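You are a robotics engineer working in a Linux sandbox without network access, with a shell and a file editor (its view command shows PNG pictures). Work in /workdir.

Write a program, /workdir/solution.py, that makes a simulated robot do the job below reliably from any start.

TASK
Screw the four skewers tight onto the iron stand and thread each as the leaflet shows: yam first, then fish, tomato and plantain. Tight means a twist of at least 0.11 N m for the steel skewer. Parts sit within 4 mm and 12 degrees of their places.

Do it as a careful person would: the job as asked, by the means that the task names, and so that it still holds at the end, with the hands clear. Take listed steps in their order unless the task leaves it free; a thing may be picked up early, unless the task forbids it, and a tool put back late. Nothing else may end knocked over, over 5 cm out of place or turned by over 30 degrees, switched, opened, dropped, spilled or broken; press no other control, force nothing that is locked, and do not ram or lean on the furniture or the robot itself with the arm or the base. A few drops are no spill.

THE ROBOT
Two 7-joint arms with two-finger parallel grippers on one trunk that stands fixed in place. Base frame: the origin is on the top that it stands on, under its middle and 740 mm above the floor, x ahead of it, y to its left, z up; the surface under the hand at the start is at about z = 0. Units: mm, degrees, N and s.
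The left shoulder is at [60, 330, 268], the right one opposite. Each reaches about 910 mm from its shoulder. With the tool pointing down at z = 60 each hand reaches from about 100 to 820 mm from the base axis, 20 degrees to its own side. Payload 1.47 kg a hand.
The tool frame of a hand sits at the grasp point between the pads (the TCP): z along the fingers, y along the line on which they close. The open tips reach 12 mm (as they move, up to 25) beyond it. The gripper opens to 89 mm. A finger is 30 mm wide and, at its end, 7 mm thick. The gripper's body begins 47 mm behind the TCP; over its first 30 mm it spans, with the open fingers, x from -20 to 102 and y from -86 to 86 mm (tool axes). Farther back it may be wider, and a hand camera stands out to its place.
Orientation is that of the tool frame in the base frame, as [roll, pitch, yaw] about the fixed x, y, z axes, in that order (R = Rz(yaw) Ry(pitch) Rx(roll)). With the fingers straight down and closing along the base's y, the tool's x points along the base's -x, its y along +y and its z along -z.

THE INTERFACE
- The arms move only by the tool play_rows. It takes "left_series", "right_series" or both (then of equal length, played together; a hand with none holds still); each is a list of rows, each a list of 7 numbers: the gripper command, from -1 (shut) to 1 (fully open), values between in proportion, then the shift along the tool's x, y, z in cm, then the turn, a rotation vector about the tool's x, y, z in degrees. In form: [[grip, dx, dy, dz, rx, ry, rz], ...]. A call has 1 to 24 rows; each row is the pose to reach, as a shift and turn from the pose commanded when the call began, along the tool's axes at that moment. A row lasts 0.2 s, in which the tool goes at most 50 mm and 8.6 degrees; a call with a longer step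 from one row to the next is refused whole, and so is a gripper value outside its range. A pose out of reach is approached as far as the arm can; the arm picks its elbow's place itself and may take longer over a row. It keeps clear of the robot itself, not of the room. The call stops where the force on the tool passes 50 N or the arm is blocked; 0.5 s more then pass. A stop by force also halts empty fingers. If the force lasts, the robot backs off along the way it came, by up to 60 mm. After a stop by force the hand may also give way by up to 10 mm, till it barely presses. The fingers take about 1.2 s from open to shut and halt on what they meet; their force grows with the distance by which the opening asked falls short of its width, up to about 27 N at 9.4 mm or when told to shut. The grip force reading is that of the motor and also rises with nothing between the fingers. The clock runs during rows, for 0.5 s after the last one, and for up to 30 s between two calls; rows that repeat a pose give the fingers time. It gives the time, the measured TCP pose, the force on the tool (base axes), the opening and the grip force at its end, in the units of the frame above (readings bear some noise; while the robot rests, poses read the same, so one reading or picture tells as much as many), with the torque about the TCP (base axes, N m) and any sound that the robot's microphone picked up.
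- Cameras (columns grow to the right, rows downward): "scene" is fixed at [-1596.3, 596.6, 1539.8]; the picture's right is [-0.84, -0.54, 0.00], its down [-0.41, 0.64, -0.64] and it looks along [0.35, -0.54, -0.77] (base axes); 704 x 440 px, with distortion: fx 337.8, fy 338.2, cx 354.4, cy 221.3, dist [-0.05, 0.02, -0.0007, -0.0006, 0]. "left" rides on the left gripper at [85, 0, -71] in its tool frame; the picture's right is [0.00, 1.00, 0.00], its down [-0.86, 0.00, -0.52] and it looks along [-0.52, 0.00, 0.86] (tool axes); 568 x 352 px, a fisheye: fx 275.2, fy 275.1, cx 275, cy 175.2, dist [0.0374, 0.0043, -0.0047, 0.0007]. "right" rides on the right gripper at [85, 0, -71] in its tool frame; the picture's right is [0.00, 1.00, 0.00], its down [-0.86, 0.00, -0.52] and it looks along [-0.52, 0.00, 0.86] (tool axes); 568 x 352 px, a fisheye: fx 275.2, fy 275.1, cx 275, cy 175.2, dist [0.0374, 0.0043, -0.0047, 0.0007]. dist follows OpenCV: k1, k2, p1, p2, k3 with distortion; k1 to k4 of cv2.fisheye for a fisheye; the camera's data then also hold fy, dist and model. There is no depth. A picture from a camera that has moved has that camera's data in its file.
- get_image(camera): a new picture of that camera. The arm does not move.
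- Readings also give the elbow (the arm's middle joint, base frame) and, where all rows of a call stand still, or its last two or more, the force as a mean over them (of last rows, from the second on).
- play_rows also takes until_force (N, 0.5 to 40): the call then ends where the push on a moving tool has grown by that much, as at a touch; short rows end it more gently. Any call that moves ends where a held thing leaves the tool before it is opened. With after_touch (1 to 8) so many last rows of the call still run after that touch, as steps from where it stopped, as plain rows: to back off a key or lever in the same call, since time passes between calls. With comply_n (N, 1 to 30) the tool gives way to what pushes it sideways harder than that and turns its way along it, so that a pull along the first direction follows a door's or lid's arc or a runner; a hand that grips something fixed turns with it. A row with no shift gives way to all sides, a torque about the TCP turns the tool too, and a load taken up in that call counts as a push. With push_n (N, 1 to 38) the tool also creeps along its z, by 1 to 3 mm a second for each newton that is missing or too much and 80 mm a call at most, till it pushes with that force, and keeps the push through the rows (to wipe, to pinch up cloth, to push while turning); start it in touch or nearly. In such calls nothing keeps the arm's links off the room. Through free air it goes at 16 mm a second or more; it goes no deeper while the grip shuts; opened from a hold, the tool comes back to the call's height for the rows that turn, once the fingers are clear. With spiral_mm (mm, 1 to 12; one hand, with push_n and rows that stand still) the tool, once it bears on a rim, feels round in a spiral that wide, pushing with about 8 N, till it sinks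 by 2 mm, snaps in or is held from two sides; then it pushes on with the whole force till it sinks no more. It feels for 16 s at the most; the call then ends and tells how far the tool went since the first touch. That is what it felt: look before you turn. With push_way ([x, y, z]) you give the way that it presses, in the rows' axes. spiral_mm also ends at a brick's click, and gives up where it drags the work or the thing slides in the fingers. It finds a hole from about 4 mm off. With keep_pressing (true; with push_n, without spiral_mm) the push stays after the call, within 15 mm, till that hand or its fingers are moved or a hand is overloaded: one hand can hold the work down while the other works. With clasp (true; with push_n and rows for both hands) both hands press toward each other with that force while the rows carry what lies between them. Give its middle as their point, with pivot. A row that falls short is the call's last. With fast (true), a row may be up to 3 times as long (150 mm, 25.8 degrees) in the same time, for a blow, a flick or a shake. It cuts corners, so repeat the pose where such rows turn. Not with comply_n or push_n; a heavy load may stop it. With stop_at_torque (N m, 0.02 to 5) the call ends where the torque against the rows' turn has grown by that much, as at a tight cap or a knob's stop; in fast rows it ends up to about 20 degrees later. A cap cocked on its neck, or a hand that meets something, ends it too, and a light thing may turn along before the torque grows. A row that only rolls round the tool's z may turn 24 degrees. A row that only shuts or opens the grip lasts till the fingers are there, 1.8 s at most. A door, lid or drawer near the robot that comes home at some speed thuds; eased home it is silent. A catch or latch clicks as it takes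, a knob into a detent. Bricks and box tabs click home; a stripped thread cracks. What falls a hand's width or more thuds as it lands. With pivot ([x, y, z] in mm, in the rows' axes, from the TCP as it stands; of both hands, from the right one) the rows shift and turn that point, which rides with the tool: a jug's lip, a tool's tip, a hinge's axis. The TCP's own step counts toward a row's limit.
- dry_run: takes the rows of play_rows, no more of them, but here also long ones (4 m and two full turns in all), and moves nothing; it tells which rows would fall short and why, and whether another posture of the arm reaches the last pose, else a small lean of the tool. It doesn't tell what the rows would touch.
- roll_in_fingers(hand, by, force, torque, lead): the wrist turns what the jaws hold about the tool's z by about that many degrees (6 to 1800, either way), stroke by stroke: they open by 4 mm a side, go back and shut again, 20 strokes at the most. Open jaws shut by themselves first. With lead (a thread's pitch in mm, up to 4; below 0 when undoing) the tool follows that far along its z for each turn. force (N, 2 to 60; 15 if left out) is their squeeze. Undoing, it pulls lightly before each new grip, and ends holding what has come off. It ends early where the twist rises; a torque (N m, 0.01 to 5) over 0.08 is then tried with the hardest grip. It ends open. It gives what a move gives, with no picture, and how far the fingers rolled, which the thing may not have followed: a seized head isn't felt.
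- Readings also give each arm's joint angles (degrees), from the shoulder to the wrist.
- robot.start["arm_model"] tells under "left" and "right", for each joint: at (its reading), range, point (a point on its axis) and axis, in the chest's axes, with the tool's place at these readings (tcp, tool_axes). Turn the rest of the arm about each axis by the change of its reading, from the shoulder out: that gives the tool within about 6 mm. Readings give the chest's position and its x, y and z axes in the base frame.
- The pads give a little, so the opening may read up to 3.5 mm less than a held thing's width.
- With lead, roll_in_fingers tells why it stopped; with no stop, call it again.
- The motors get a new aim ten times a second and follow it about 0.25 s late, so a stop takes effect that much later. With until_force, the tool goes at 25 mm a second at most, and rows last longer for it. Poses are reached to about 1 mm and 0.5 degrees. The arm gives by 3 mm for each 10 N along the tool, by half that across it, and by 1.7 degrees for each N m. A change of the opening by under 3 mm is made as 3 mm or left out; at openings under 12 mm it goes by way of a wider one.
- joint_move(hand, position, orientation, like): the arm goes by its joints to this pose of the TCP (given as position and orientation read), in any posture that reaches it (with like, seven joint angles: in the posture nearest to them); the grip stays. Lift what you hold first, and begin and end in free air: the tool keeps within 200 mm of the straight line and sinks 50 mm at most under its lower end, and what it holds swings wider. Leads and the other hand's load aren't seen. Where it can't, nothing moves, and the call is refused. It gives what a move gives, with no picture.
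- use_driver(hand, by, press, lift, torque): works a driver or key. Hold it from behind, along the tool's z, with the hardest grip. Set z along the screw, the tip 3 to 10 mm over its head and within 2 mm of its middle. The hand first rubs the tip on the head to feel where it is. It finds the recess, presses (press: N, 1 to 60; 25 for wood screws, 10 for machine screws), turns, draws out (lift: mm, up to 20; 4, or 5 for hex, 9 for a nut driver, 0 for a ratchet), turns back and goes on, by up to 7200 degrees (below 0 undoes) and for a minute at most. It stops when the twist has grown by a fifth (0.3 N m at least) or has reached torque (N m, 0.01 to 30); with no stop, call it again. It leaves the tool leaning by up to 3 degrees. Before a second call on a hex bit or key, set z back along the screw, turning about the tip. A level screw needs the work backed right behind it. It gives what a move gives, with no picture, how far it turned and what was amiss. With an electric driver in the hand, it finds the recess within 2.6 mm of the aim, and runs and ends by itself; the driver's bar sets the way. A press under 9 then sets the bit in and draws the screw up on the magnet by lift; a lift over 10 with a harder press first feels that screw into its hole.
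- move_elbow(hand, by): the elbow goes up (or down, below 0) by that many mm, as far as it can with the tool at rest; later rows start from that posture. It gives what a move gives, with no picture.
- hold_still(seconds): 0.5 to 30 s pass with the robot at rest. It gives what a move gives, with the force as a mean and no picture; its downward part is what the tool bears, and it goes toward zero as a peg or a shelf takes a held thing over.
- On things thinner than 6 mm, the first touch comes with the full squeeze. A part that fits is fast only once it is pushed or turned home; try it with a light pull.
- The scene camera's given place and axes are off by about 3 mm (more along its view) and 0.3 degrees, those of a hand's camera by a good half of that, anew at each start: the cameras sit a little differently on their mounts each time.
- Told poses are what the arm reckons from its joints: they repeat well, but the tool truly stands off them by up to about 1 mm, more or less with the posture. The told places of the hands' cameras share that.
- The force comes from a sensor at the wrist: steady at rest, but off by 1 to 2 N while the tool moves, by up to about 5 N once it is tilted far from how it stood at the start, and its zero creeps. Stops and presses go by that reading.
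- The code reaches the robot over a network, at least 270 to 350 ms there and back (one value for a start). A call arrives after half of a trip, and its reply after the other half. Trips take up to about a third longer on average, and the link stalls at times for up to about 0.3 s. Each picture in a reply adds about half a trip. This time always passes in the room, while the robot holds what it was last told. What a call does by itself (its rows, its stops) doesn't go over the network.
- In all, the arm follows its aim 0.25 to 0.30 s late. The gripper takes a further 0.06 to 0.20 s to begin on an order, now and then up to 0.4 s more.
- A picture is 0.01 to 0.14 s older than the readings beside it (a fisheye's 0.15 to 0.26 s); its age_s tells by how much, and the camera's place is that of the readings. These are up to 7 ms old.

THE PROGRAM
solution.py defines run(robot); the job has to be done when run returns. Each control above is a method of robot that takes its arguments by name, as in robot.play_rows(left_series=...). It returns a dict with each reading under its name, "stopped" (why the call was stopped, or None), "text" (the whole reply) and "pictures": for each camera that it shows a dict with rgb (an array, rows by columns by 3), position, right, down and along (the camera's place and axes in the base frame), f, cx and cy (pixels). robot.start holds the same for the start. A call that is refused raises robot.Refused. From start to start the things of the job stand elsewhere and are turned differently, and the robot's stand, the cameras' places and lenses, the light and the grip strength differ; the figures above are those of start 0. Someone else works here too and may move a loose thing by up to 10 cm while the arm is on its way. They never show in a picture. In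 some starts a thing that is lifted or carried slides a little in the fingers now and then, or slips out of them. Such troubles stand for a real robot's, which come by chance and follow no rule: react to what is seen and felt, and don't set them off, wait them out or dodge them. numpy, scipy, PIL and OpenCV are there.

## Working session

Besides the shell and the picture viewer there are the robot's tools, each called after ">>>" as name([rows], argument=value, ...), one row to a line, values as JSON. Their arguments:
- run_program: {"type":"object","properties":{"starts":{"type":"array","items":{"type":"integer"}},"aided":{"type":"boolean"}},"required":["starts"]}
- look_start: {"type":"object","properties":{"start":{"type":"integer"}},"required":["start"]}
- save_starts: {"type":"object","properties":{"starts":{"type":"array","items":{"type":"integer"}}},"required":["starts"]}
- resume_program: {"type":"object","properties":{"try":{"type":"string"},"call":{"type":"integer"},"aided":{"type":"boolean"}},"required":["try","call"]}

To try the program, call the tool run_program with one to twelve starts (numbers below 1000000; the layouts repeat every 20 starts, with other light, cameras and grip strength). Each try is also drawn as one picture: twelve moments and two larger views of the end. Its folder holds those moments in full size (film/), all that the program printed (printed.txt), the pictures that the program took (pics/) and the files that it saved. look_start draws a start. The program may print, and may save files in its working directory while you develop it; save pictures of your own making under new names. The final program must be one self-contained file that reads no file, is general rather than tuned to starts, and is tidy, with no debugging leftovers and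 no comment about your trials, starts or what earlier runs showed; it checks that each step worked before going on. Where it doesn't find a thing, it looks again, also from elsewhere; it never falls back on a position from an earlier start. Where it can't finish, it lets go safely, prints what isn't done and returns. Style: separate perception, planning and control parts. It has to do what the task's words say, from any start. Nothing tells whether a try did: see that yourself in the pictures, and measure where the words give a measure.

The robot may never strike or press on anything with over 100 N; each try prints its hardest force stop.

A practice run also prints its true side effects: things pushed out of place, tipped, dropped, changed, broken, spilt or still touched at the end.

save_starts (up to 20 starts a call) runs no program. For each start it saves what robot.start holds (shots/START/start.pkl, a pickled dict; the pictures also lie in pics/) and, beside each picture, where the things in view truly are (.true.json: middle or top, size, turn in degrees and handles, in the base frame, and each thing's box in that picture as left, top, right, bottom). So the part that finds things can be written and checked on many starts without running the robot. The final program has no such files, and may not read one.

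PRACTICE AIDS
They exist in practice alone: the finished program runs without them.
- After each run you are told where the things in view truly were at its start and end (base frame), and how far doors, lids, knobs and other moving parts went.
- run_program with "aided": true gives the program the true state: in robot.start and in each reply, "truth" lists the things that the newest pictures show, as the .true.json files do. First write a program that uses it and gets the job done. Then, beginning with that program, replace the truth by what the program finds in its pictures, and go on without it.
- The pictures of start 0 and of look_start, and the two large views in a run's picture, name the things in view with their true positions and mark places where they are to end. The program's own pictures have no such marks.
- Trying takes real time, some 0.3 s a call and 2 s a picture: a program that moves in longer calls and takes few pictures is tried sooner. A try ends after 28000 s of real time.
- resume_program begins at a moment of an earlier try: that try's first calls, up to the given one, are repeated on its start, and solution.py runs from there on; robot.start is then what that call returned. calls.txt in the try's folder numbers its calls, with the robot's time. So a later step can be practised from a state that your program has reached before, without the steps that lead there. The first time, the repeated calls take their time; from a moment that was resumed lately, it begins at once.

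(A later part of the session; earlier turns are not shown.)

>>> run_program(starts=[528,529,530,531,532,533,534,536,537,538,539,546], aided=true)

```text
start 528: the program ran to its end; ended at 1247 s after 687 calls; force stops 0; side effects: none; picture: runs/049_start528/film.png
truly, at the start (base frame, mm): iron skewer stand middle [309.0, -191.0, 13.0], turned -96.0 degrees; yam chunk middle [262.0, 157.0, 15.0], turned -94.0 degrees; fish chunk middle [248.0, -362.0, 15.0], turned -90.0 degrees; cherry tomato middle [248.0, -428.0, 17.0], turned -90.0 degrees; plantain chunk middle [326.0, 152.0, 14.0], turned -94.0 degrees; yam chunk middle [258.0, 99.0, 15.0], turned -94.0 degrees; fish chunk middle [306.0, -362.0, 15.0], turned -90.0 degrees; cherry tomato middle [306.0, -428.0, 17.0], turned -90.0 degrees; plantain chunk middle [322.0, 94.0, 14.0], turned -94.0 degrees; yam chunk middle [253.0, 41.0, 15.0], turned -94.0 degrees; fish chunk middle [364.0, -362.0, 15.0], turned -90.0 degrees; cherry tomato middle [364.0, -428.0, 17.0], turned -90.0 degrees; plantain chunk middle [317.0, 37.0, 14.0], turned -94.0 degrees; yam chunk middle [249.0, -16.0, 15.0], turned -94.0 degrees; fish chunk middle [422.0, -362.0, 15.0], turned -90.0 degrees; cherry tomato middle [422.0, -428.0, 17.0], turned -90.0 degrees
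truly, at the end (base frame, mm): iron skewer stand middle [307.0, -189.0, 13.0], turned -96.0 degrees; yam chunk middle [350.0, -154.0, 43.0], turned -109.0 degrees; fish chunk middle [349.0, -155.0, 65.0], turned -96.0 degrees; cherry tomato middle [350.0, -154.0, 88.0], turned -97.0 degrees; plantain chunk middle [349.0, -154.0, 110.0], turned -100.0 degrees; yam chunk middle [272.0, -147.0, 43.0], turned -85.0 degrees; fish chunk middle [273.0, -146.0, 65.0], turned -99.0 degrees; cherry tomato middle [272.0, -146.0, 88.0], turned -98.0 degrees; plantain chunk middle [341.0, -232.0, 110.0], turned -100.0 degrees; yam chunk middle [341.0, -232.0, 43.0], turned -94.0 degrees; fish chunk middle [341.0, -233.0, 65.0], turned -101.0 degrees; plantain chunk middle [264.0, -224.0, 110.0], turned -100.0 degrees; yam chunk middle [264.0, -224.0, 43.0], turned -96.0 degrees; fish chunk middle [264.0, -224.0, 65.0], turned -97.0 degrees; cherry tomato middle [264.0, -223.0, 88.0], turned -88.0 degrees; plantain chunk middle [271.0, -146.0, 110.0], turned -114.0 degrees
Done. The skewers took 0.19, 0.22, 0.19, 0.22 N m.

start 529: the program ran to its end; ended at 1258 s after 697 calls; force stops 0; side effects: none; picture: runs/049_start529/film.png
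truly, at the start (base frame, mm): iron skewer stand middle [248.0, -94.0, 13.0], turned -83.0 degrees; yam chunk middle [209.0, 252.0, 15.0], turned -90.0 degrees; fish chunk middle [198.0, -262.0, 15.0], turned -90.0 degrees; cherry tomato middle [198.0, -328.0, 17.0], turned -90.0 degrees; plantain chunk middle [273.0, 252.0, 14.0], turned -90.0 degrees; yam chunk middle [209.0, 194.0, 15.0], turned -90.0 degrees; fish chunk middle [256.0, -262.0, 15.0], turned -90.0 degrees; cherry tomato middle [256.0, -328.0, 17.0], turned -90.0 degrees; plantain chunk middle [273.0, 194.0, 14.0], turned -90.0 degrees; yam chunk middle [209.0, 136.0, 15.0], turned -90.0 degrees; fish chunk middle [314.0, -262.0, 15.0], turned -90.0 degrees; cherry tomato middle [314.0, -328.0, 17.0], turned -90.0 degrees; plantain chunk middle [273.0, 136.0, 14.0], turned -90.0 degrees; yam chunk middle [209.0, 78.0, 15.0], turned -90.0 degrees; fish chunk middle [372.0, -262.0, 15.0], turned -90.0 degrees; cherry tomato middle [372.0, -328.0, 17.0], turned -90.0 degrees
truly, at the end (base frame, mm): iron skewer stand middle [248.0, -92.0, 13.0], turned -83.0 degrees; yam chunk middle [282.0, -48.0, 43.0], turned -83.0 degrees; fish chunk middle [282.0, -48.0, 65.0], turned -83.0 degrees; cherry tomato middle [282.0, -48.0, 88.0], turned -78.0 degrees; plantain chunk middle [282.0, -48.0, 110.0], turned -79.0 degrees; yam chunk middle [204.0, -57.0, 43.0], turned -80.0 degrees; fish chunk middle [204.0, -58.0, 65.0], turned -86.0 degrees; cherry tomato middle [204.0, -58.0, 88.0], turned -86.0 degrees; plantain chunk middle [291.0, -125.0, 110.0], turned -84.0 degrees; yam chunk middle [291.0, -127.0, 43.0], turned -85.0 degrees; fish chunk middle [291.0, -126.0, 65.0], turned -86.0 degrees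; plantain chunk middle [214.0, -135.0, 110.0], turned -82.0 degrees; yam chunk middle [214.0, -137.0, 43.0], turned -81.0 degrees; fish chunk middle [214.0, -135.0, 65.0], turned -84.0 degrees; cherry tomato middle [214.0, -135.0, 88.0], turned -83.0 degrees; plantain chunk middle [204.0, -58.0, 110.0], turned -112.0 degrees
Done. The skewers took 0.25, 0.28, 0.27, 0.29 N m.

start 530: the program ran to its end; ended at 1228 s after 670 calls; force stops 0; side effects: none; picture: runs/049_start530/film.png
truly, at the start (base frame, mm): iron skewer stand middle [286.0, -172.0, 13.0], turned 93.0 degrees; yam chunk middle [259.0, 152.0, 15.0], turned -90.0 degrees; fish chunk middle [248.0, -366.0, 15.0], turned -93.0 degrees; cherry tomato middle [244.0, -432.0, 17.0], turned -93.0 degrees; plantain chunk middle [323.0, 152.0, 14.0], turned -90.0 degrees; yam chunk middle [259.0, 94.0, 15.0], turned -90.0 degrees; fish chunk middle [306.0, -369.0, 15.0], turned -93.0 degrees; cherry tomato middle [302.0, -435.0, 17.0], turned -93.0 degrees; plantain chunk middle [323.0, 94.0, 14.0], turned -90.0 degrees; yam chunk middle [259.0, 36.0, 15.0], turned -90.0 degrees; fish chunk middle [363.0, -372.0, 15.0], turned -93.0 degrees; cherry tomato middle [360.0, -438.0, 17.0], turned -93.0 degrees; plantain chunk middle [311.0, 23.0, 14.0], turned -68.0 degrees; yam chunk middle [259.0, -22.0, 15.0], turned -90.0 degrees; fish chunk middle [421.0, -375.0, 15.0], turned -93.0 degrees; cherry tomato middle [418.0, -441.0, 17.0], turned -93.0 degrees
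truly, at the end (base frame, mm): iron skewer stand middle [286.0, -172.0, 13.0], turned 93.0 degrees; yam chunk middle [244.0, -135.0, 43.0], turned -87.0 degrees; fish chunk middle [248.0, -366.0, 15.0], turned -93.0 degrees; cherry tomato middle [244.0, -432.0, 17.0], turned -93.0 degrees; plantain chunk middle [323.0, 152.0, 14.0], turned -90.0 degrees; yam chunk middle [326.0, -209.0, 43.0], turned -84.0 degrees; fish chunk middle [323.0, -130.0, 65.0], turned -84.0 degrees; cherry tomato middle [323.0, -130.0, 88.0], turned -93.0 degrees; plantain chunk middle [326.0, -208.0, 110.0], turned -87.0 degrees; yam chunk middle [259.0, 36.0, 15.0], turned -90.0 degrees; fish chunk middle [245.0, -135.0, 65.0], turned -89.0 degrees; cherry tomato middle [245.0, -134.0, 88.0], turned -91.0 degrees; plantain chunk middle [322.0, -130.0, 110.0], turned -95.0 degrees; yam chunk middle [323.0, -131.0, 43.0], turned -86.0 degrees; fish chunk middle [327.0, -208.0, 65.0], turned -91.0 degrees; plantain chunk middle [245.0, -135.0, 110.0], turned 44.0 degrees
Setback: the skewer isn't between the fingers.
Setback: the skewer isn't between the fingers.
Setback: the skewer isn't between the fingers.
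Setback: the skewer isn't between the fingers.
Setback: the skewer isn't between the fingers.
Not done: skewer 1 is not on the stand and bears no food.

start 531: the program ran to its end; ended at 1402 s after 793 calls; force stops 0; side effects: none; picture: runs/049_start531/film.png
truly, at the start (base frame, mm): iron skewer stand middle [365.0, -196.0, 13.0], turned -84.0 degrees; yam chunk middle [259.0, 152.0, 15.0], turned -90.0 degrees; fish chunk middle [246.0, -364.0, 15.0], turned -93.0 degrees; cherry tomato middle [243.0, -430.0, 17.0], turned -93.0 degrees; plantain chunk middle [323.0, 152.0, 14.0], turned -90.0 degrees; yam chunk middle [259.0, 94.0, 15.0], turned -90.0 degrees; fish chunk middle [304.0, -367.0, 15.0], turned -93.0 degrees; cherry tomato middle [301.0, -433.0, 17.0], turned -93.0 degrees; plantain chunk middle [323.0, 94.0, 14.0], turned -90.0 degrees; yam chunk middle [259.0, 36.0, 15.0], turned -90.0 degrees; fish chunk middle [362.0, -369.0, 15.0], turned -93.0 degrees; cherry tomato middle [359.0, -435.0, 17.0], turned -93.0 degrees; plantain chunk middle [323.0, 36.0, 14.0], turned -90.0 degrees; yam chunk middle [259.0, -22.0, 15.0], turned -90.0 degrees; fish chunk middle [420.0, -372.0, 15.0], turned -93.0 degrees; cherry tomato middle [417.0, -438.0, 17.0], turned -93.0 degrees
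truly, at the end (base frame, mm): iron skewer stand middle [364.0, -196.0, 13.0], turned -84.0 degrees; yam chunk middle [399.0, -153.0, 43.0], turned -84.0 degrees; fish chunk middle [398.0, -153.0, 65.0], turned -84.0 degrees; cherry tomato middle [398.0, -153.0, 88.0], turned -85.0 degrees; plantain chunk middle [398.0, -153.0, 110.0], turned -84.0 degrees; yam chunk middle [321.0, -160.0, 43.0], turned -79.0 degrees; fish chunk middle [321.0, -161.0, 65.0], turned -76.0 degrees; cherry tomato middle [320.0, -160.0, 88.0], turned -86.0 degrees; plantain chunk middle [321.0, -161.0, 110.0], turned -84.0 degrees; yam chunk middle [406.0, -230.0, 43.0], turned -84.0 degrees; fish chunk middle [406.0, -230.0, 65.0], turned -84.0 degrees; cherry tomato middle [407.0, -230.0, 88.0], turned -86.0 degrees; plantain chunk middle [406.0, -230.0, 110.0], turned -83.0 degrees; yam chunk middle [329.0, -238.0, 43.0], turned -83.0 degrees; fish chunk middle [329.0, -238.0, 65.0], turned -83.0 degrees; cherry tomato middle [329.0, -238.0, 88.0], turned -87.0 degrees
Done. The skewers took 0.19, 0.18, 0.21, 0.21 N m.

start 532: the program ran to its end; ended at 1252 s after 696 calls; force stops 0; side effects: none; picture: runs/049_start532/film.png
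truly, at the start (base frame, mm): iron skewer stand middle [265.0, -154.0, 13.0], turned -94.0 degrees; yam chunk middle [203.0, 201.0, 15.0], turned -90.0 degrees; fish chunk middle [198.0, -312.0, 15.0], turned -90.0 degrees; cherry tomato middle [198.0, -378.0, 17.0], turned -90.0 degrees; plantain chunk middle [267.0, 201.0, 14.0], turned -90.0 degrees; yam chunk middle [203.0, 143.0, 15.0], turned -90.0 degrees; fish chunk middle [256.0, -312.0, 15.0], turned -90.0 degrees; cherry tomato middle [256.0, -378.0, 17.0], turned -90.0 degrees; plantain chunk middle [267.0, 143.0, 14.0], turned -90.0 degrees; yam chunk middle [202.0, 85.0, 15.0], turned -90.0 degrees; fish chunk middle [314.0, -312.0, 15.0], turned -90.0 degrees; cherry tomato middle [314.0, -378.0, 17.0], turned -90.0 degrees; plantain chunk middle [266.0, 85.0, 14.0], turned -90.0 degrees; yam chunk middle [202.0, 27.0, 15.0], turned -90.0 degrees; fish chunk middle [372.0, -312.0, 15.0], turned -90.0 degrees; cherry tomato middle [372.0, -378.0, 17.0], turned -90.0 degrees
truly, at the end (base frame, mm): iron skewer stand middle [264.0, -153.0, 13.0], turned -94.0 degrees; yam chunk middle [306.0, -116.0, 43.0], turned -92.0 degrees; fish chunk middle [306.0, -117.0, 65.0], turned 88.0 degrees; cherry tomato middle [306.0, -116.0, 88.0], turned -94.0 degrees; plantain chunk middle [306.0, -117.0, 110.0], turned -93.0 degrees; yam chunk middle [228.0, -113.0, 43.0], turned -85.0 degrees; fish chunk middle [228.0, -112.0, 65.0], turned 88.0 degrees; cherry tomato middle [228.0, -111.0, 88.0], turned -93.0 degrees; plantain chunk middle [227.0, -113.0, 110.0], turned -89.0 degrees; yam chunk middle [301.0, -195.0, 43.0], turned -94.0 degrees; fish chunk middle [301.0, -195.0, 65.0], turned 86.0 degrees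; plantain chunk middle [301.0, -195.0, 110.0], turned -94.0 degrees; yam chunk middle [223.0, -189.0, 43.0], turned -82.0 degrees; fish chunk middle [223.0, -190.0, 65.0], turned -90.0 degrees; cherry tomato middle [223.0, -189.0, 88.0], turned -94.0 degrees; plantain chunk middle [223.0, -191.0, 110.0], turned -94.0 degrees
Done. The skewers took 0.25, 0.22, 0.23, 0.22 N m.

start 533: the program ran to its end; ended at 2281 s after 1405 calls; force stops 0; side effects: none; picture: runs/049_start533/film.png
truly, at the start (base frame, mm): iron skewer stand middle [363.0, -196.0, 13.0], turned 8.0 degrees; yam chunk middle [260.0, 150.0, 15.0], turned -89.0 degrees; fish chunk middle [251.0, -362.0, 15.0], turned -91.0 degrees; cherry tomato middle [250.0, -428.0, 17.0], turned -91.0 degrees; plantain chunk middle [324.0, 150.0, 14.0], turned -89.0 degrees; yam chunk middle [260.0, 92.0, 15.0], turned -89.0 degrees; fish chunk middle [309.0, -363.0, 15.0], turned -91.0 degrees; cherry tomato middle [308.0, -429.0, 17.0], turned -91.0 degrees; plantain chunk middle [324.0, 92.0, 14.0], turned -89.0 degrees; yam chunk middle [261.0, 34.0, 15.0], turned -89.0 degrees; fish chunk middle [367.0, -364.0, 15.0], turned -91.0 degrees; cherry tomato middle [366.0, -430.0, 17.0], turned -91.0 degrees; plantain chunk middle [325.0, 34.0, 14.0], turned -89.0 degrees; yam chunk middle [262.0, -24.0, 15.0], turned -89.0 degrees; fish chunk middle [425.0, -365.0, 15.0], turned -91.0 degrees; cherry tomato middle [424.0, -431.0, 17.0], turned -91.0 degrees
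truly, at the end (base frame, mm): iron skewer stand middle [362.0, -196.0, 13.0], turned 7.0 degrees; yam chunk middle [319.0, -162.0, 43.0], turned -83.0 degrees; fish chunk middle [251.0, -362.0, 15.0], turned -91.0 degrees; cherry tomato middle [250.0, -428.0, 17.0], turned -91.0 degrees; plantain chunk middle [323.0, 151.0, 14.0], turned -89.0 degrees; yam chunk middle [259.0, 92.0, 15.0], turned -89.0 degrees; fish chunk middle [309.0, -363.0, 15.0], turned -91.0 degrees; cherry tomato middle [308.0, -429.0, 17.0], turned -91.0 degrees; plantain chunk middle [323.0, 93.0, 14.0], turned -89.0 degrees; yam chunk middle [260.0, 34.0, 15.0], turned -89.0 degrees; fish chunk middle [367.0, -364.0, 15.0], turned -91.0 degrees; cherry tomato middle [366.0, -430.0, 17.0], turned -91.0 degrees; plantain chunk middle [324.0, 35.0, 14.0], turned -89.0 degrees; yam chunk middle [261.0, -24.0, 15.0], turned -89.0 degrees; fish chunk middle [425.0, -365.0, 15.0], turned -91.0 degrees; cherry tomato middle [424.0, -431.0, 17.0], turned -91.0 degrees
Setback: no loose yam is in sight.
A part is no longer where it was seen; looking for it again.
Setback: no loose yam is in sight.
Setback: no loose yam is in sight.
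Setback: no loose yam is in sight.
Setback: no loose yam is in sight.
Setback: no loose yam is in sight.
Setback: no loose yam is in sight.
Setback: no loose yam is in sight.
Setback: no loose yam is in sight.
Setback: no loose yam is in sight.
A part is no longer where it was seen; looking for it again.
A part is no longer where it was seen; looking for it again.
Setback: no loose yam is in sight.
Setback: no loose yam is in sight.
Setback: the yam doesn't show on its skewer.
Setback: no loose yam is in sight.
Setback: no loose yam is in sight.
Setback: no loose yam is in sight.
Setback: no loose yam is in sight.
Setback: no loose yam is in sight.
Setback: no loose yam is in sight.
Setback: no loose yam is in sight.
Not done: skewer 1 lacks yam, fish, tomato, plantain; skewer 2 lacks yam, fish, tomato, plantain; skewer 3 lacks yam, fish, tomato, plantain; skewer 4 lacks yam, fish, tomato, plantain.

start 534: the program ran to its end; ended at 1284 s after 728 calls; force stops 0; side effects: none; picture: runs/049_start534/film.png
truly, at the start (base frame, mm): iron skewer stand middle [361.0, -190.0, 13.0], turned -94.0 degrees; yam chunk middle [250.0, 146.0, 15.0], turned -86.0 degrees; fish chunk middle [247.0, -363.0, 15.0], turned -94.0 degrees; cherry tomato middle [242.0, -429.0, 17.0], turned -94.0 degrees; plantain chunk middle [313.0, 150.0, 14.0], turned -86.0 degrees; yam chunk middle [253.0, 88.0, 15.0], turned -86.0 degrees; fish chunk middle [305.0, -368.0, 15.0], turned -94.0 degrees; cherry tomato middle [300.0, -433.0, 17.0], turned -94.0 degrees; plantain chunk middle [317.0, 92.0, 14.0], turned -86.0 degrees; yam chunk middle [257.0, 30.0, 15.0], turned -86.0 degrees; fish chunk middle [363.0, -372.0, 15.0], turned -94.0 degrees; cherry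 tomato middle [358.0, -438.0, 17.0], turned -94.0 degrees; plantain chunk middle [321.0, 34.0, 14.0], turned -86.0 degrees; yam chunk middle [261.0, -28.0, 15.0], turned -86.0 degrees; fish chunk middle [420.0, -376.0, 15.0], turned -94.0 degrees; cherry tomato middle [415.0, -442.0, 17.0], turned -94.0 degrees
truly, at the end (base frame, mm): iron skewer stand middle [361.0, -190.0, 13.0], turned -94.0 degrees; yam chunk middle [325.0, -147.0, 43.0], turned -95.0 degrees; fish chunk middle [402.0, -154.0, 65.0], turned -92.0 degrees; cherry tomato middle [403.0, -154.0, 88.0], turned -100.0 degrees; plantain chunk middle [325.0, -149.0, 110.0], turned -89.0 degrees; yam chunk middle [403.0, -153.0, 43.0], turned -87.0 degrees; fish chunk middle [326.0, -147.0, 65.0], turned -95.0 degrees; cherry tomato middle [325.0, -148.0, 88.0], turned -99.0 degrees; plantain chunk middle [397.0, -231.0, 110.0], turned -90.0 degrees; yam chunk middle [397.0, -232.0, 43.0], turned -95.0 degrees; fish chunk middle [397.0, -231.0, 65.0], turned -95.0 degrees; plantain chunk middle [320.0, -226.0, 110.0], turned -89.0 degrees; yam chunk middle [320.0, -225.0, 43.0], turned -88.0 degrees; fish chunk middle [319.0, -227.0, 65.0], turned -86.0 degrees; cherry tomato middle [319.0, -226.0, 88.0], turned -99.0 degrees; plantain chunk middle [403.0, -153.0, 110.0], turned -61.0 degrees
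Done. The skewers took 0.18, 0.17, 0.21, 0.20 N m.

start 536: the program ran to its end; ended at 1134 s after 632 calls; force stops 0; side effects: none; picture: runs/049_start536/film.png
truly, at the start (base frame, mm): iron skewer stand middle [304.0, -191.0, 13.0], turned -82.0 degrees; yam chunk middle [259.0, 152.0, 15.0], turned -90.0 degrees; fish chunk middle [248.0, -362.0, 15.0], turned -90.0 degrees; cherry tomato middle [248.0, -428.0, 17.0], turned -90.0 degrees; plantain chunk middle [323.0, 152.0, 14.0], turned -90.0 degrees; yam chunk middle [259.0, 94.0, 15.0], turned -90.0 degrees; fish chunk middle [306.0, -362.0, 15.0], turned -90.0 degrees; cherry tomato middle [306.0, -428.0, 17.0], turned -90.0 degrees; plantain chunk middle [323.0, 94.0, 14.0], turned -90.0 degrees; yam chunk middle [259.0, 36.0, 15.0], turned -90.0 degrees; fish chunk middle [364.0, -362.0, 15.0], turned -90.0 degrees; cherry tomato middle [364.0, -428.0, 17.0], turned -90.0 degrees; plantain chunk middle [323.0, 36.0, 14.0], turned -90.0 degrees; yam chunk middle [259.0, -22.0, 15.0], turned -90.0 degrees; fish chunk middle [422.0, -362.0, 15.0], turned -90.0 degrees; cherry tomato middle [422.0, -428.0, 17.0], turned -90.0 degrees
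truly, at the end (base frame, mm): iron skewer stand middle [304.0, -191.0, 13.0], turned -81.0 degrees; yam chunk middle [337.0, -146.0, 43.0], turned -83.0 degrees; fish chunk middle [336.0, -146.0, 65.0], turned -81.0 degrees; cherry tomato middle [336.0, -146.0, 88.0], turned -82.0 degrees; plantain chunk middle [259.0, -158.0, 110.0], turned -80.0 degrees; yam chunk middle [259.0, -158.0, 43.0], turned -76.0 degrees; fish chunk middle [259.0, -158.0, 65.0], turned -84.0 degrees; cherry tomato middle [259.0, -158.0, 88.0], turned -81.0 degrees; plantain chunk middle [348.0, -223.0, 110.0], turned -80.0 degrees; yam chunk middle [349.0, -224.0, 43.0], turned -82.0 degrees; fish chunk middle [348.0, -223.0, 65.0], turned -76.0 degrees; cherry tomato middle [348.0, -223.0, 88.0], turned -81.0 degrees; plantain chunk middle [272.0, -235.0, 110.0], turned -79.0 degrees; yam chunk middle [271.0, -234.0, 43.0], turned -76.0 degrees; fish chunk middle [271.0, -236.0, 65.0], turned -80.0 degrees; cherry tomato middle [270.0, -235.0, 88.0], turned -81.0 degrees
Done. The skewers took 0.25, 0.27, 0.24, 0.30 N m.

start 537: the program ran to its end; ended at 1138 s after 626 calls; force stops 0; side effects: none; picture: runs/049_start537/film.png
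truly, at the start (base frame, mm): iron skewer stand middle [349.0, -187.0, 13.0], turned 4.0 degrees; yam chunk middle [251.0, 153.0, 15.0], turned -88.0 degrees; fish chunk middle [243.0, -364.0, 15.0], turned -90.0 degrees; cherry tomato middle [243.0, -430.0, 17.0], turned -90.0 degrees; plantain chunk middle [315.0, 155.0, 14.0], turned -88.0 degrees; yam chunk middle [253.0, 95.0, 15.0], turned -88.0 degrees; fish chunk middle [301.0, -364.0, 15.0], turned -90.0 degrees; cherry tomato middle [301.0, -430.0, 17.0], turned -90.0 degrees; plantain chunk middle [317.0, 97.0, 14.0], turned -88.0 degrees; yam chunk middle [256.0, 37.0, 15.0], turned -88.0 degrees; fish chunk middle [359.0, -364.0, 15.0], turned -90.0 degrees; cherry tomato middle [359.0, -430.0, 17.0], turned -90.0 degrees; plantain chunk middle [329.0, 39.0, 14.0], turned -33.0 degrees; yam chunk middle [258.0, -21.0, 15.0], turned -88.0 degrees; fish chunk middle [417.0, -363.0, 15.0], turned -90.0 degrees; cherry tomato middle [417.0, -429.0, 17.0], turned -90.0 degrees
truly, at the end (base frame, mm): iron skewer stand middle [349.0, -187.0, 13.0], turned 4.0 degrees; yam chunk middle [385.0, -146.0, 43.0], turned -81.0 degrees; fish chunk middle [386.0, -145.0, 65.0], turned -86.0 degrees; cherry tomato middle [385.0, -146.0, 88.0], turned -86.0 degrees; plantain chunk middle [386.0, -146.0, 110.0], turned -79.0 degrees; yam chunk middle [308.0, -151.0, 43.0], turned -77.0 degrees; fish chunk middle [308.0, -151.0, 65.0], turned -90.0 degrees; cherry tomato middle [308.0, -151.0, 88.0], turned -85.0 degrees; plantain chunk middle [308.0, -151.0, 110.0], turned -83.0 degrees; yam chunk middle [391.0, -224.0, 43.0], turned -84.0 degrees; fish chunk middle [391.0, -223.0, 65.0], turned -83.0 degrees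; cherry tomato middle [391.0, -223.0, 88.0], turned -85.0 degrees; plantain chunk middle [314.0, -229.0, 110.0], turned -30.0 degrees; yam chunk middle [314.0, -229.0, 43.0], turned -85.0 degrees; fish chunk middle [313.0, -229.0, 65.0], turned -81.0 degrees; cherry tomato middle [314.0, -228.0, 88.0], turned -85.0 degrees
Done. The skewers took 0.19, 0.21, 0.24, 0.26 N m.

start 538: the program ran to its end; ended at 1184 s after 646 calls; force stops 0; side effects: none; picture: runs/049_start538/film.png
truly, at the start (base frame, mm): iron skewer stand middle [316.0, -180.0, 13.0], turned -92.0 degrees; yam chunk middle [259.0, 152.0, 15.0], turned -90.0 degrees; fish chunk middle [248.0, -362.0, 15.0], turned -90.0 degrees; cherry tomato middle [248.0, -428.0, 17.0], turned -90.0 degrees; plantain chunk middle [323.0, 152.0, 14.0], turned -90.0 degrees; yam chunk middle [259.0, 94.0, 15.0], turned -90.0 degrees; fish chunk middle [306.0, -362.0, 15.0], turned -90.0 degrees; cherry tomato middle [306.0, -428.0, 17.0], turned -90.0 degrees; plantain chunk middle [323.0, 94.0, 14.0], turned -90.0 degrees; yam chunk middle [259.0, 36.0, 15.0], turned -90.0 degrees; fish chunk middle [364.0, -362.0, 15.0], turned -90.0 degrees; cherry tomato middle [364.0, -428.0, 17.0], turned -90.0 degrees; plantain chunk middle [323.0, 36.0, 14.0], turned -90.0 degrees; yam chunk middle [259.0, -22.0, 15.0], turned -90.0 degrees; fish chunk middle [422.0, -362.0, 15.0], turned -90.0 degrees; cherry tomato middle [422.0, -428.0, 17.0], turned -90.0 degrees
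truly, at the end (base frame, mm): iron skewer stand middle [316.0, -179.0, 13.0], turned -92.0 degrees; yam chunk middle [278.0, -139.0, 43.0], turned -92.0 degrees; fish chunk middle [356.0, -142.0, 65.0], turned -89.0 degrees; cherry tomato middle [356.0, -142.0, 88.0], turned -93.0 degrees; plantain chunk middle [278.0, -140.0, 110.0], turned -91.0 degrees; yam chunk middle [353.0, -220.0, 43.0], turned -86.0 degrees; fish chunk middle [278.0, -139.0, 65.0], turned -77.0 degrees; cherry tomato middle [278.0, -139.0, 88.0], turned -95.0 degrees; plantain chunk middle [353.0, -221.0, 110.0], turned -92.0 degrees; yam chunk middle [276.0, -217.0, 43.0], turned -93.0 degrees; fish chunk middle [354.0, -220.0, 65.0], turned -95.0 degrees; plantain chunk middle [275.0, -218.0, 110.0], turned -92.0 degrees; yam chunk middle [356.0, -141.0, 43.0], turned -88.0 degrees; fish chunk middle [276.0, -217.0, 65.0], turned -93.0 degrees; cherry tomato middle [275.0, -217.0, 88.0], turned -109.0 degrees; plantain chunk middle [356.0, -143.0, 110.0], turned -47.0 degrees
Setback: the fingers closed on no fish.
Done. The skewers took 0.21, 0.21, 0.25, 0.25 N m.

start 539: the program ran to its end; ended at 1171 s after 622 calls; force stops 0; side effects: none; picture: runs/049_start539/film.png
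truly, at the start (base frame, mm): iron skewer stand middle [306.0, -198.0, 13.0], turned -97.0 degrees; yam chunk middle [259.0, 152.0, 15.0], turned -90.0 degrees; fish chunk middle [248.0, -362.0, 15.0], turned -90.0 degrees; cherry tomato middle [248.0, -428.0, 17.0], turned -90.0 degrees; plantain chunk middle [323.0, 152.0, 14.0], turned -90.0 degrees; yam chunk middle [259.0, 94.0, 15.0], turned -90.0 degrees; fish chunk middle [306.0, -362.0, 15.0], turned -90.0 degrees; cherry tomato middle [306.0, -428.0, 17.0], turned -90.0 degrees; plantain chunk middle [323.0, 94.0, 14.0], turned -90.0 degrees; yam chunk middle [259.0, 36.0, 15.0], turned -90.0 degrees; fish chunk middle [364.0, -362.0, 15.0], turned -90.0 degrees; cherry tomato middle [364.0, -428.0, 17.0], turned -90.0 degrees; plantain chunk middle [323.0, 36.0, 14.0], turned -90.0 degrees; yam chunk middle [259.0, -22.0, 15.0], turned -90.0 degrees; fish chunk middle [422.0, -362.0, 15.0], turned -90.0 degrees; cherry tomato middle [422.0, -428.0, 17.0], turned -90.0 degrees
truly, at the end (base frame, mm): iron skewer stand middle [306.0, -198.0, 13.0], turned -97.0 degrees; yam chunk middle [350.0, -164.0, 43.0], turned -96.0 degrees; fish chunk middle [350.0, -164.0, 65.0], turned -96.0 degrees; cherry tomato middle [350.0, -163.0, 88.0], turned -97.0 degrees; plantain chunk middle [349.0, -165.0, 110.0], turned -96.0 degrees; yam chunk middle [273.0, -155.0, 43.0], turned -92.0 degrees; fish chunk middle [273.0, -154.0, 65.0], turned -100.0 degrees; cherry tomato middle [273.0, -154.0, 88.0], turned -99.0 degrees; plantain chunk middle [273.0, -156.0, 110.0], turned -96.0 degrees; yam chunk middle [341.0, -242.0, 43.0], turned -97.0 degrees; fish chunk middle [340.0, -241.0, 65.0], turned -99.0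 degrees; plantain chunk middle [340.0, -242.0, 110.0], turned -91.0 degrees; yam chunk middle [263.0, -233.0, 43.0], turned -95.0 degrees; fish chunk middle [263.0, -232.0, 65.0], turned -95.0 degrees; cherry tomato middle [262.0, -231.0, 88.0], turned -97.0 degrees; plantain chunk middle [263.0, -233.0, 110.0], turned -96.0 degrees
Done. The skewers took 0.26, 0.26, 0.24, 0.25 N m.

start 546: the program ran to its end; ended at 1186 s after 625 calls; force stops 0; side effects: none; picture: runs/049_start546/film.png
truly, at the start (base frame, mm): iron skewer stand middle [298.0, -204.0, 13.0], turned -90.0 degrees; yam chunk middle [259.0, 152.0, 15.0], turned -90.0 degrees; fish chunk middle [248.0, -362.0, 15.0], turned -90.0 degrees; cherry tomato middle [248.0, -428.0, 17.0], turned -90.0 degrees; plantain chunk middle [323.0, 152.0, 14.0], turned -90.0 degrees; yam chunk middle [259.0, 94.0, 15.0], turned -90.0 degrees; fish chunk middle [306.0, -362.0, 15.0], turned -90.0 degrees; cherry tomato middle [306.0, -428.0, 17.0], turned -90.0 degrees; plantain chunk middle [323.0, 94.0, 14.0], turned -90.0 degrees; yam chunk middle [259.0, 36.0, 15.0], turned -90.0 degrees; fish chunk middle [364.0, -362.0, 15.0], turned -90.0 degrees; cherry tomato middle [364.0, -428.0, 17.0], turned -90.0 degrees; plantain chunk middle [323.0, 36.0, 14.0], turned -90.0 degrees; yam chunk middle [259.0, -22.0, 15.0], turned -90.0 degrees; fish chunk middle [422.0, -362.0, 15.0], turned -90.0 degrees; cherry tomato middle [422.0, -428.0, 17.0], turned -90.0 degrees
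truly, at the end (base frame, mm): iron skewer stand middle [298.0, -204.0, 13.0], turned -90.0 degrees; yam chunk middle [337.0, -165.0, 43.0], turned -91.0 degrees; fish chunk middle [338.0, -165.0, 65.0], turned -91.0 degrees; cherry tomato middle [337.0, -164.0, 88.0], turned -91.0 degrees; plantain chunk middle [259.0, -165.0, 110.0], turned -90.0 degrees; yam chunk middle [260.0, -165.0, 43.0], turned -89.0 degrees; fish chunk middle [260.0, -165.0, 65.0], turned -90.0 degrees; cherry tomato middle [260.0, -165.0, 88.0], turned -90.0 degrees; plantain chunk middle [338.0, -243.0, 110.0], turned -90.0 degrees; yam chunk middle [337.0, -243.0, 43.0], turned -90.0 degrees; fish chunk middle [337.0, -242.0, 65.0], turned -90.0 degrees; plantain chunk middle [260.0, -243.0, 110.0], turned -87.0 degrees; yam chunk middle [259.0, -242.0, 43.0], turned -91.0 degrees; fish chunk middle [259.0, -242.0, 65.0], turned -91.0 degrees; cherry tomato middle [258.0, -242.0, 88.0], turned -92.0 degrees; plantain chunk middle [337.0, -165.0, 110.0], turned -165.0 degrees
Done. The skewers took 0.27, 0.25, 0.31, 0.27 N m.
```

```bash
cd /workdir; ls; wc -l src/*.py; ls runs | tail -20; ls runs/049_start530 | head -30
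```

```text
build.sh
dev
pics
runs
shots
solution.py
src
start0
   99 src/p0_head.py
  148 src/p1_view.py
  115 src/p2_stand.py
  216 src/p3_parts.py
  222 src/p4_plan.py
  167 src/p5_hand.py
  671 src/p6_job.py
 1638 total
046_start520
046_start521
046_start527
046_start535
047_start526
047_start527
047_start535
048_start521
049_start528
049_start529
049_start530
049_start531
049_start532
049_start533
049_start534
049_start536
049_start537
049_start538
049_start539
049_start546
calls.txt
film
film.png
log.txt
meta.json
pics
printed.txt
solution.py
```

```bash
cd /workdir; cat src/p0_head.py src/p1_view.py src/p2_stand.py
```

```text
"""Screws four skewers onto the iron stand and threads yam, fish, tomato and plantain on each.

Units are mm, degrees, N and N m; places are in the robot's base frame unless said otherwise.
"""
from contextlib import suppress
from dataclasses import dataclass, field, replace
from functools import lru_cache

import cv2
import numpy as np
from scipy import ndimage, optimize
from scipy.spatial.transform import Rotation

# ======================================================================================
# The things of the job
# ======================================================================================

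TRAY_FLOOR, TRAY_MARGIN = 4.0, 30.0

RIM_RADIUS, RIM_HEIGHT = 92.0, 18.0
STUD_CIRCLE, STUD_TOP, BOSS_TOP = 55.0, 26.0, 16.0

SKEWER_LENGTH, ROD_RADIUS = 124.0, 2.5
FOOT_RADIUS, FOOT_HEIGHT = 11.0, 16.0
HOLE_RADIUS = 3.75
MOUNTED_TIP = BOSS_TOP + SKEWER_LENGTH


@dataclass(frozen=True)
class Food:
    name: str
    width: float
    height: float
    square: bool
    gentle_opening: float
    wider_by: float = 0.0


YAM = Food("yam", 31.0, 22.0, True, 28.2)
FISH = Food("fish", 29.0, 21.0, True, 26.7, wider_by=3.2)
TOMATO = Food("tomato", 29.0, 25.0, False, 26.3)
PLANTAIN = Food("plantain", 33.0, 20.0, False, 30.0)
LAYERS = (YAM, FISH, TOMATO, PLANTAIN)

# ======================================================================================
# Geometry
# ======================================================================================

UP = np.array([0.0, 0.0, 1.0])
NUDGES = np.array([(0, 0), (1, 0), (-1, 0), (0, 1), (0, -1), (1, 1), (-1, -1), (1, -1), (-1, 1),
                   (2, 0), (-2, 0), (0, 2), (0, -2)], float)


def turn(axis, degrees):
    return Rotation.from_euler(axis, degrees, degrees=True).as_matrix()


def hand_axes(yaw, lean=0.0):
    """Tool axes with the fingers down. A positive lean lifts the camera's side of the hand."""
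    return turn("z", yaw) @ turn("y", lean) @ np.diag([-1.0, 1.0, -1.0])


def at(xy, z):
    return np.array([xy[0], xy[1], z], float)


def heading(degrees):
    radians = np.radians(degrees)
    return np.stack([np.cos(radians), np.sin(radians)], -1)


def bearing(vector):
    return float(np.degrees(np.arctan2(vector[1], vector[0])))


def wrap(degrees, period=360.0):
    return (degrees + period / 2) % period - period / 2


def apart(a, b):
    return float(np.hypot(a[0] - b[0], a[1] - b[1]))


def lifted(xy, z):
    """Points of any shape (..., 2) put at the height z."""
    xy = np.asarray(xy, float)
    return np.concatenate([xy, np.broadcast_to(z, xy.shape[:-1])[..., None]], -1)


def hand_boxes(gap):
    """The hand as boxes (low corner, high corner) in its tool frame; the first four are the fingers."""
    inner, outer, knuckle = gap / 2, gap / 2 + 12, 57 + gap / 3
    boxes = [((-15, inner, -22), (15, outer, 25)), ((-15, -outer, -22), (15, -inner, 25)),
             ((-19, inner, -60), (19, knuckle, -22)), ((-19, -knuckle, -60), (19, -inner, -22)),
             ((-20, -52, -130), (33, 52, -47)), ((-55, -30, -118), (-20, 30, -82)),
             ((33, -25, -98), (112, 25, -62))]
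    return np.array(boxes, float)


# ======================================================================================
# Perception
# ======================================================================================


def camera_axes(picture):
    return Rotation.from_matrix(np.array([picture[key] for key in ("right", "down", "along")], float)).as_matrix()


@dataclass
class Mount:
    """Where a camera rides on its hand: told place and axes in the tool frame, and their error (shift, turn)."""
    place: np.ndarray
    axes: np.ndarray
    error: np.ndarray = field(default_factory=lambda: np.zeros(6))


class View:
    """One picture of a hand's fisheye camera, tied to the pose and the opening of the hand at rest."""

    def __init__(self, picture, tcp, gap, mount):
        rgb = np.asarray(picture["rgb"], np.float32)
        self.grey = rgb.mean(2)
        self.logs = np.log(cv2.GaussianBlur(rgb, (0, 0), 0.7) + 6)
        self.red = np.ascontiguousarray(self.logs[..., 0])
        self.focal = np.array([picture["f"], picture["fy"]], float)
        self.middle = np.array([picture["cx"], picture["cy"]], float)
        self.lens = np.array(picture["dist"], float)
        self.tcp, self.mount = np.array(tcp, float), mount
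        self.tool_axes = camera_axes(picture).T @ mount.axes
        self.correct(mount.error)
        self.clear = self._clear_of_hand(gap)

    def correct(self, error):
        self.place = self.from_tool(self.mount.place + error[:3])
        self.axes = Rotation.from_rotvec(error[3:], degrees=True).as_matrix() @ self.mount.axes @ self.tool_axes.T

    def _bend(self, angle):
        return angle * (1 + angle ** 2 * np.polyval(self.lens[::-1], angle ** 2))

    def pixels(self, points):
        local = (points - self.place) @ self.axes.T
        radius = np.hypot(local[..., 0], local[..., 1]) + 1e-9
        scale = self._bend(np.minimum(np.arctan2(radius, local[..., 2]), 1.5)) / radius
        return local[..., :2] * scale[..., None] * self.focal + self.middle

    def rays(self, pixels):
        flat = (pixels - self.middle) / self.focal
        bent = np.hypot(flat[..., 0], flat[..., 1]) + 1e-9
        angle = bent
        for _ in range(8):
            angle = angle - (self._bend(angle) - bent) / 1.05
        return np.concatenate([flat * (np.sin(angle) / bent)[..., None], np.cos(angle)[..., None]], -1) @ self.axes

    def on_level(self, pixels, z):
        """Where the rays of these pixels cross the height z."""
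        rays = self.rays(pixels)
        return self.place[:2] + rays[..., :2] * ((z - self.place[2]) / rays[..., 2])[..., None]

    def from_tool(self, points):
        return self.tcp + points @ self.tool_axes.T

    def to_tool(self, points):
        return (points - self.tcp) @ self.tool_axes

    def _clear_of_hand(self, gap):
        clear = np.ones(self.grey.shape, np.uint8)
        for low, high in hand_boxes(gap)[:5]:
            grid = np.stack(np.meshgrid(*np.linspace(low, high, 5).T), -1).reshape(-1, 3)
            outline = cv2.convexHull(self.pixels(self.from_tool(grid)).astype(np.int32))
            cv2.fillConvexPoly(clear, outline, 0)
        rows, columns = np.indices(clear.shape)
        clear[np.hypot(columns - self.middle[0], rows - self.middle[1]) > 1.05 * self.focal[0]] = 0
        return cv2.erode(clear, np.ones((5, 5), np.uint8), borderValue=0).astype(np.float32)

    def sample(self, points, image):
        """The picture's values at these points, and whether each is in sight."""
        pixels = self.pixels(points).astype(np.float32)
        shape = pixels.shape[:-1]
        pixels = pixels.reshape(-1, shape[-1], 2)
        values = cv2.remap(image, pixels, None, cv2.INTER_LINEAR, borderMode=cv2.BORDER_REPLICATE)
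        seen = cv2.remap(self.clear, pixels, None, cv2.INTER_NEAREST) > 0.5
        return values.reshape(shape + image.shape[2:]), seen.reshape(shape)

    def level_map(self, centre, reach, z, step, image):
        """The picture laid flat on the height z round a centre: places, values, in sight."""
        offsets = np.arange(-round(reach / step), round(reach / step) + 1) * step
        places = np.stack(np.meshgrid(centre[0] + offsets, centre[1] + offsets, indexing="ij"), -1)
        return (places, *self.sample(lifted(places, z), image))


def peak_offset(values, index):
    """The sub-sample shift of a peak, from the parabola through it and its neighbours."""
    if not 0 < index < len(values) - 1:
        return 0.0
    before, top, after = values[index - 1:index + 2]
    return float(np.clip(0.5 * (after - before) / max(2 * top - before - after, 1e-9), -0.5, 0.5))


def ring_votes(view, image, near, reach, z, radii, soft, step):
    """For each place on a level, how much of a ring round it is lighter at the first radius than at the second."""
    places, values, seen = view.level_map(near, reach + max(radii), z, step, image)
    directions = heading(np.arange(0, 360, 15 if max(radii) < 30 else 6))
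    votes = np.zeros(seen.shape)
    for direction in directions:
        first, second = (tuple(-np.round(direction * radius / step).astype(int)) for radius in radii)
        contrast = np.roll(values, first, (0, 1)) - np.roll(values, second, (0, 1))
        votes += np.clip(contrast / soft, -1, 1) * (np.roll(seen, first, (0, 1)) & np.roll(seen, second, (0, 1)))
    votes[np.abs(places - near[:2]).max(-1) > reach] = -len(directions)
    return places, votes / len(directions)


def peaks(places, votes, least, window):
    """The places of the local maxima of at least this many votes, the best first."""
    votes = ndimage.gaussian_filter(votes, 0.6)
    top = (votes >= least) & (votes == ndimage.maximum_filter(votes, window))
    return places[top][np.argsort(-votes[top])]


def edge_step(view, image, outlines, normals, z, width=1.2):
    """Values just inside outlines (..., n, 2) less those just outside; zero where out of sight."""
    inner, inner_seen = view.sample(lifted(outlines - width * normals, z), image)
    outer, outer_seen = view.sample(lifted(outlines + width * normals, z), image)
    seen = inner_seen & outer_seen
    return (inner - outer) * (seen if image.ndim == 2 else seen[..., None])


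def climb(score, start, steps):
    """The best place, and its score, of a function that takes many places (n, d) at once; by ever finer grids."""
    best, steps = np.array(start, float), np.array(steps, float)
    grid = np.stack(np.meshgrid(*[np.arange(-3, 4)] * len(best)), -1).reshape(-1, len(best))
    for scale in (1.0, 0.33, 0.11):
        trials = best + grid * steps * scale
        scores = score(trials)
        best = trials[np.argmax(scores)]
    return best, float(scores.max())


def fit_disc(view, image, near, z, radius, soft):
    """The centre of a disc that is lighter than its surround, and how much of its outline shows (0 to 1)."""
    normals = heading(np.arange(0, 360, 7.5))

    def score(centres):
        return np.tanh(edge_step(view, image, centres[:, None] + radius * normals, normals, z) / soft).mean(1)

    return climb(score, near[:2], [0.9, 0.9])


# ---- the stand -----------------------------------------------------------------------


@dataclass
class Stand:
    centre: np.ndarray
    yaw: float

    def stud(self, index):
        return self.centre + STUD_CIRCLE * heading(self.yaw + 45 + 90 * index)


def rim_pixels(view, centre):
    """Pixels of the rim's upper outer edge, wherever it borders on the lighter top."""
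    directions = heading(np.arange(0, 360, 3.0))
    radii = RIM_RADIUS + np.arange(-9, 9.01, 0.25)
    grey, seen = view.sample(lifted(centre + directions[:, None] * radii[:, None], RIM_HEIGHT), view.grey)
    slope = ndimage.gaussian_filter1d(grey, 3, axis=1, order=1, mode="nearest")
    wall_hidden = directions @ (view.place[:2] - centre) < RIM_RADIUS
    edge = []
    for direction, profile, rise, usable in zip(directions, grey, slope, seen.all(1) & wall_hidden):
        index = 12 + int(np.argmax(rise[12:-12]))
        if usable and profile[index + 10:].mean() > 1.6 * profile[:index - 9].mean() + 6:
            edge.append(centre + direction * (radii[index] + 0.25 * peak_offset(rise, index)))
    return view.pixels(lifted(np.reshape(edge, (-1, 2)), RIM_HEIGHT))


def rim_misfit(view, pixels, centre):
    return np.linalg.norm(view.on_level(pixels, RIM_HEIGHT) - centre, axis=1) - RIM_RADIUS


def locate_stand(view, near, reach=12.0):
    """The centre of the stand from its rim, or None where too little of the rim shows."""
    places, votes = ring_votes(view, view.red, near, reach, RIM_HEIGHT, (RIM_RADIUS + 6, RIM_RADIUS - 6), 0.6, 3.0)
    if votes.max() < 0.35:
        return None
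    centre = places[np.unravel_index(np.argmax(votes), votes.shape)]
    for _ in range(2):
        pixels = rim_pixels(view, centre)
        if len(pixels) < 30:
            return None
        fit = optimize.least_squares(lambda x: rim_misfit(view, pixels, x[:2]) - x[2], [*centre, 0.0],
                                     loss="cauchy", f_scale=0.4)
        centre = fit.x[:2]
    return centre if np.sum(np.abs(fit.fun) < 1.0) >= 30 and abs(fit.x[2]) < 3.5 else None


def fit_camera_mount(views, near):
    """The camera's error on its mount and the stand's centre, from views of the rim with the hand turned."""
    rims = []
    for view in views:
        centre = locate_stand(view, near, 20.0)
        if centre is not None:
            rims.append((view, rim_pixels(view, centre)))
    if len(rims) < max(3, len(views) - 1):
        return None
    usual_error = np.array([2.5, 2.5, 2.5, 0.2, 0.2, 0.2])

    def misfit(x):
        for view, _ in rims:
            view.correct(x[2:])
        rim = np.concatenate([rim_misfit(view, pixels, x[:2]) for view, pixels in rims])
        return np.concatenate([rim, 2.0 * x[2:] / usual_error])

    fit = optimize.least_squares(misfit, [*near, *np.zeros(6)], loss="soft_l1", f_scale=1.0)
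    if np.median(np.abs(misfit(fit.x))) > 0.6:
        return None
    return fit.x[2:], fit.x[:2]


def stud_shine(view, studs):
    """How strongly a bare steel stud shows on the dark dish at each of these places (n, 2)."""
    rings = studs[:, None] + np.concatenate([radius * heading(np.arange(0, 360, 45)) for radius in (1.0, 2.5, 8.0)])
    shine = 0.0
    for z in np.linspace(BOSS_TOP + 3, STUD_TOP, 4):
        light, seen = view.sample(lifted(rings, z), view.red)
        shine += seen.all(1) * np.clip(light[:, :16] - np.median(light[:, 16:], 1)[:, None], 0, 0.8).mean(1)
    return shine / 2


def rod_edges(view, places, lowest, tip):
    """How strongly both edges of an upright rod show at each of these places (n, 2), from a height to its tip."""
    away = places - view.place[:2]
    across = (away / np.linalg.norm(away, axis=1)[:, None])[:, None, ::-1] * [1, -1]
    heights = np.linspace(lowest + 3, tip - 8, 16)
    edges = []
    for side in (across, -across):
        outline = np.repeat(places[:, None] + ROD_RADIUS * side, len(heights), 1)
        edges.append(np.tanh(np.linalg.norm(edge_step(view, view.logs, outline, side, heights), axis=-1) / 0.5))
    return np.minimum(*edges).mean(1)


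def bears_skewer(views, stand, index):
    """Whether a skewer's foot shows on a stud, though the stand may have turned a little."""
    def shows(turned):
        stud = replace(stand, yaw=stand.yaw + turned).stud(index)
        return np.mean([fit_disc(view, view.red, stud, BOSS_TOP + FOOT_HEIGHT + 1.5, FOOT_RADIUS, 0.25)[1]
                        for view in views])

    return max(shows(turned) for turned in (-5.0, 0.0, 5.0)) > 0.78


def stand_yaw(views, centre, near, reach, stack_tops):
    """The stand's turn, and the evidence for it, from its bare studs (stack top None) and its skewers."""
    yaws = near + np.arange(-reach, reach + 0.01, 0.25)
    evidence = np.zeros(len(yaws))
    for view in views:
        for index, top in enumerate(stack_tops):
            studs = centre + STUD_CIRCLE * heading(yaws + 45 + 90 * index)
            side_on = np.clip(np.linalg.norm(studs - view.place[:2], axis=1) / 60, 0, 1)
            evidence += stud_shine(view, studs) if top is None else side_on * rod_edges(view, studs, top, MOUNTED_TIP)
    evidence = ndimage.gaussian_filter1d(evidence, 3, mode="nearest") / len(views)
    return float(yaws[np.argmax(evidence)]), float(evidence.max() - np.median(evidence))
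```

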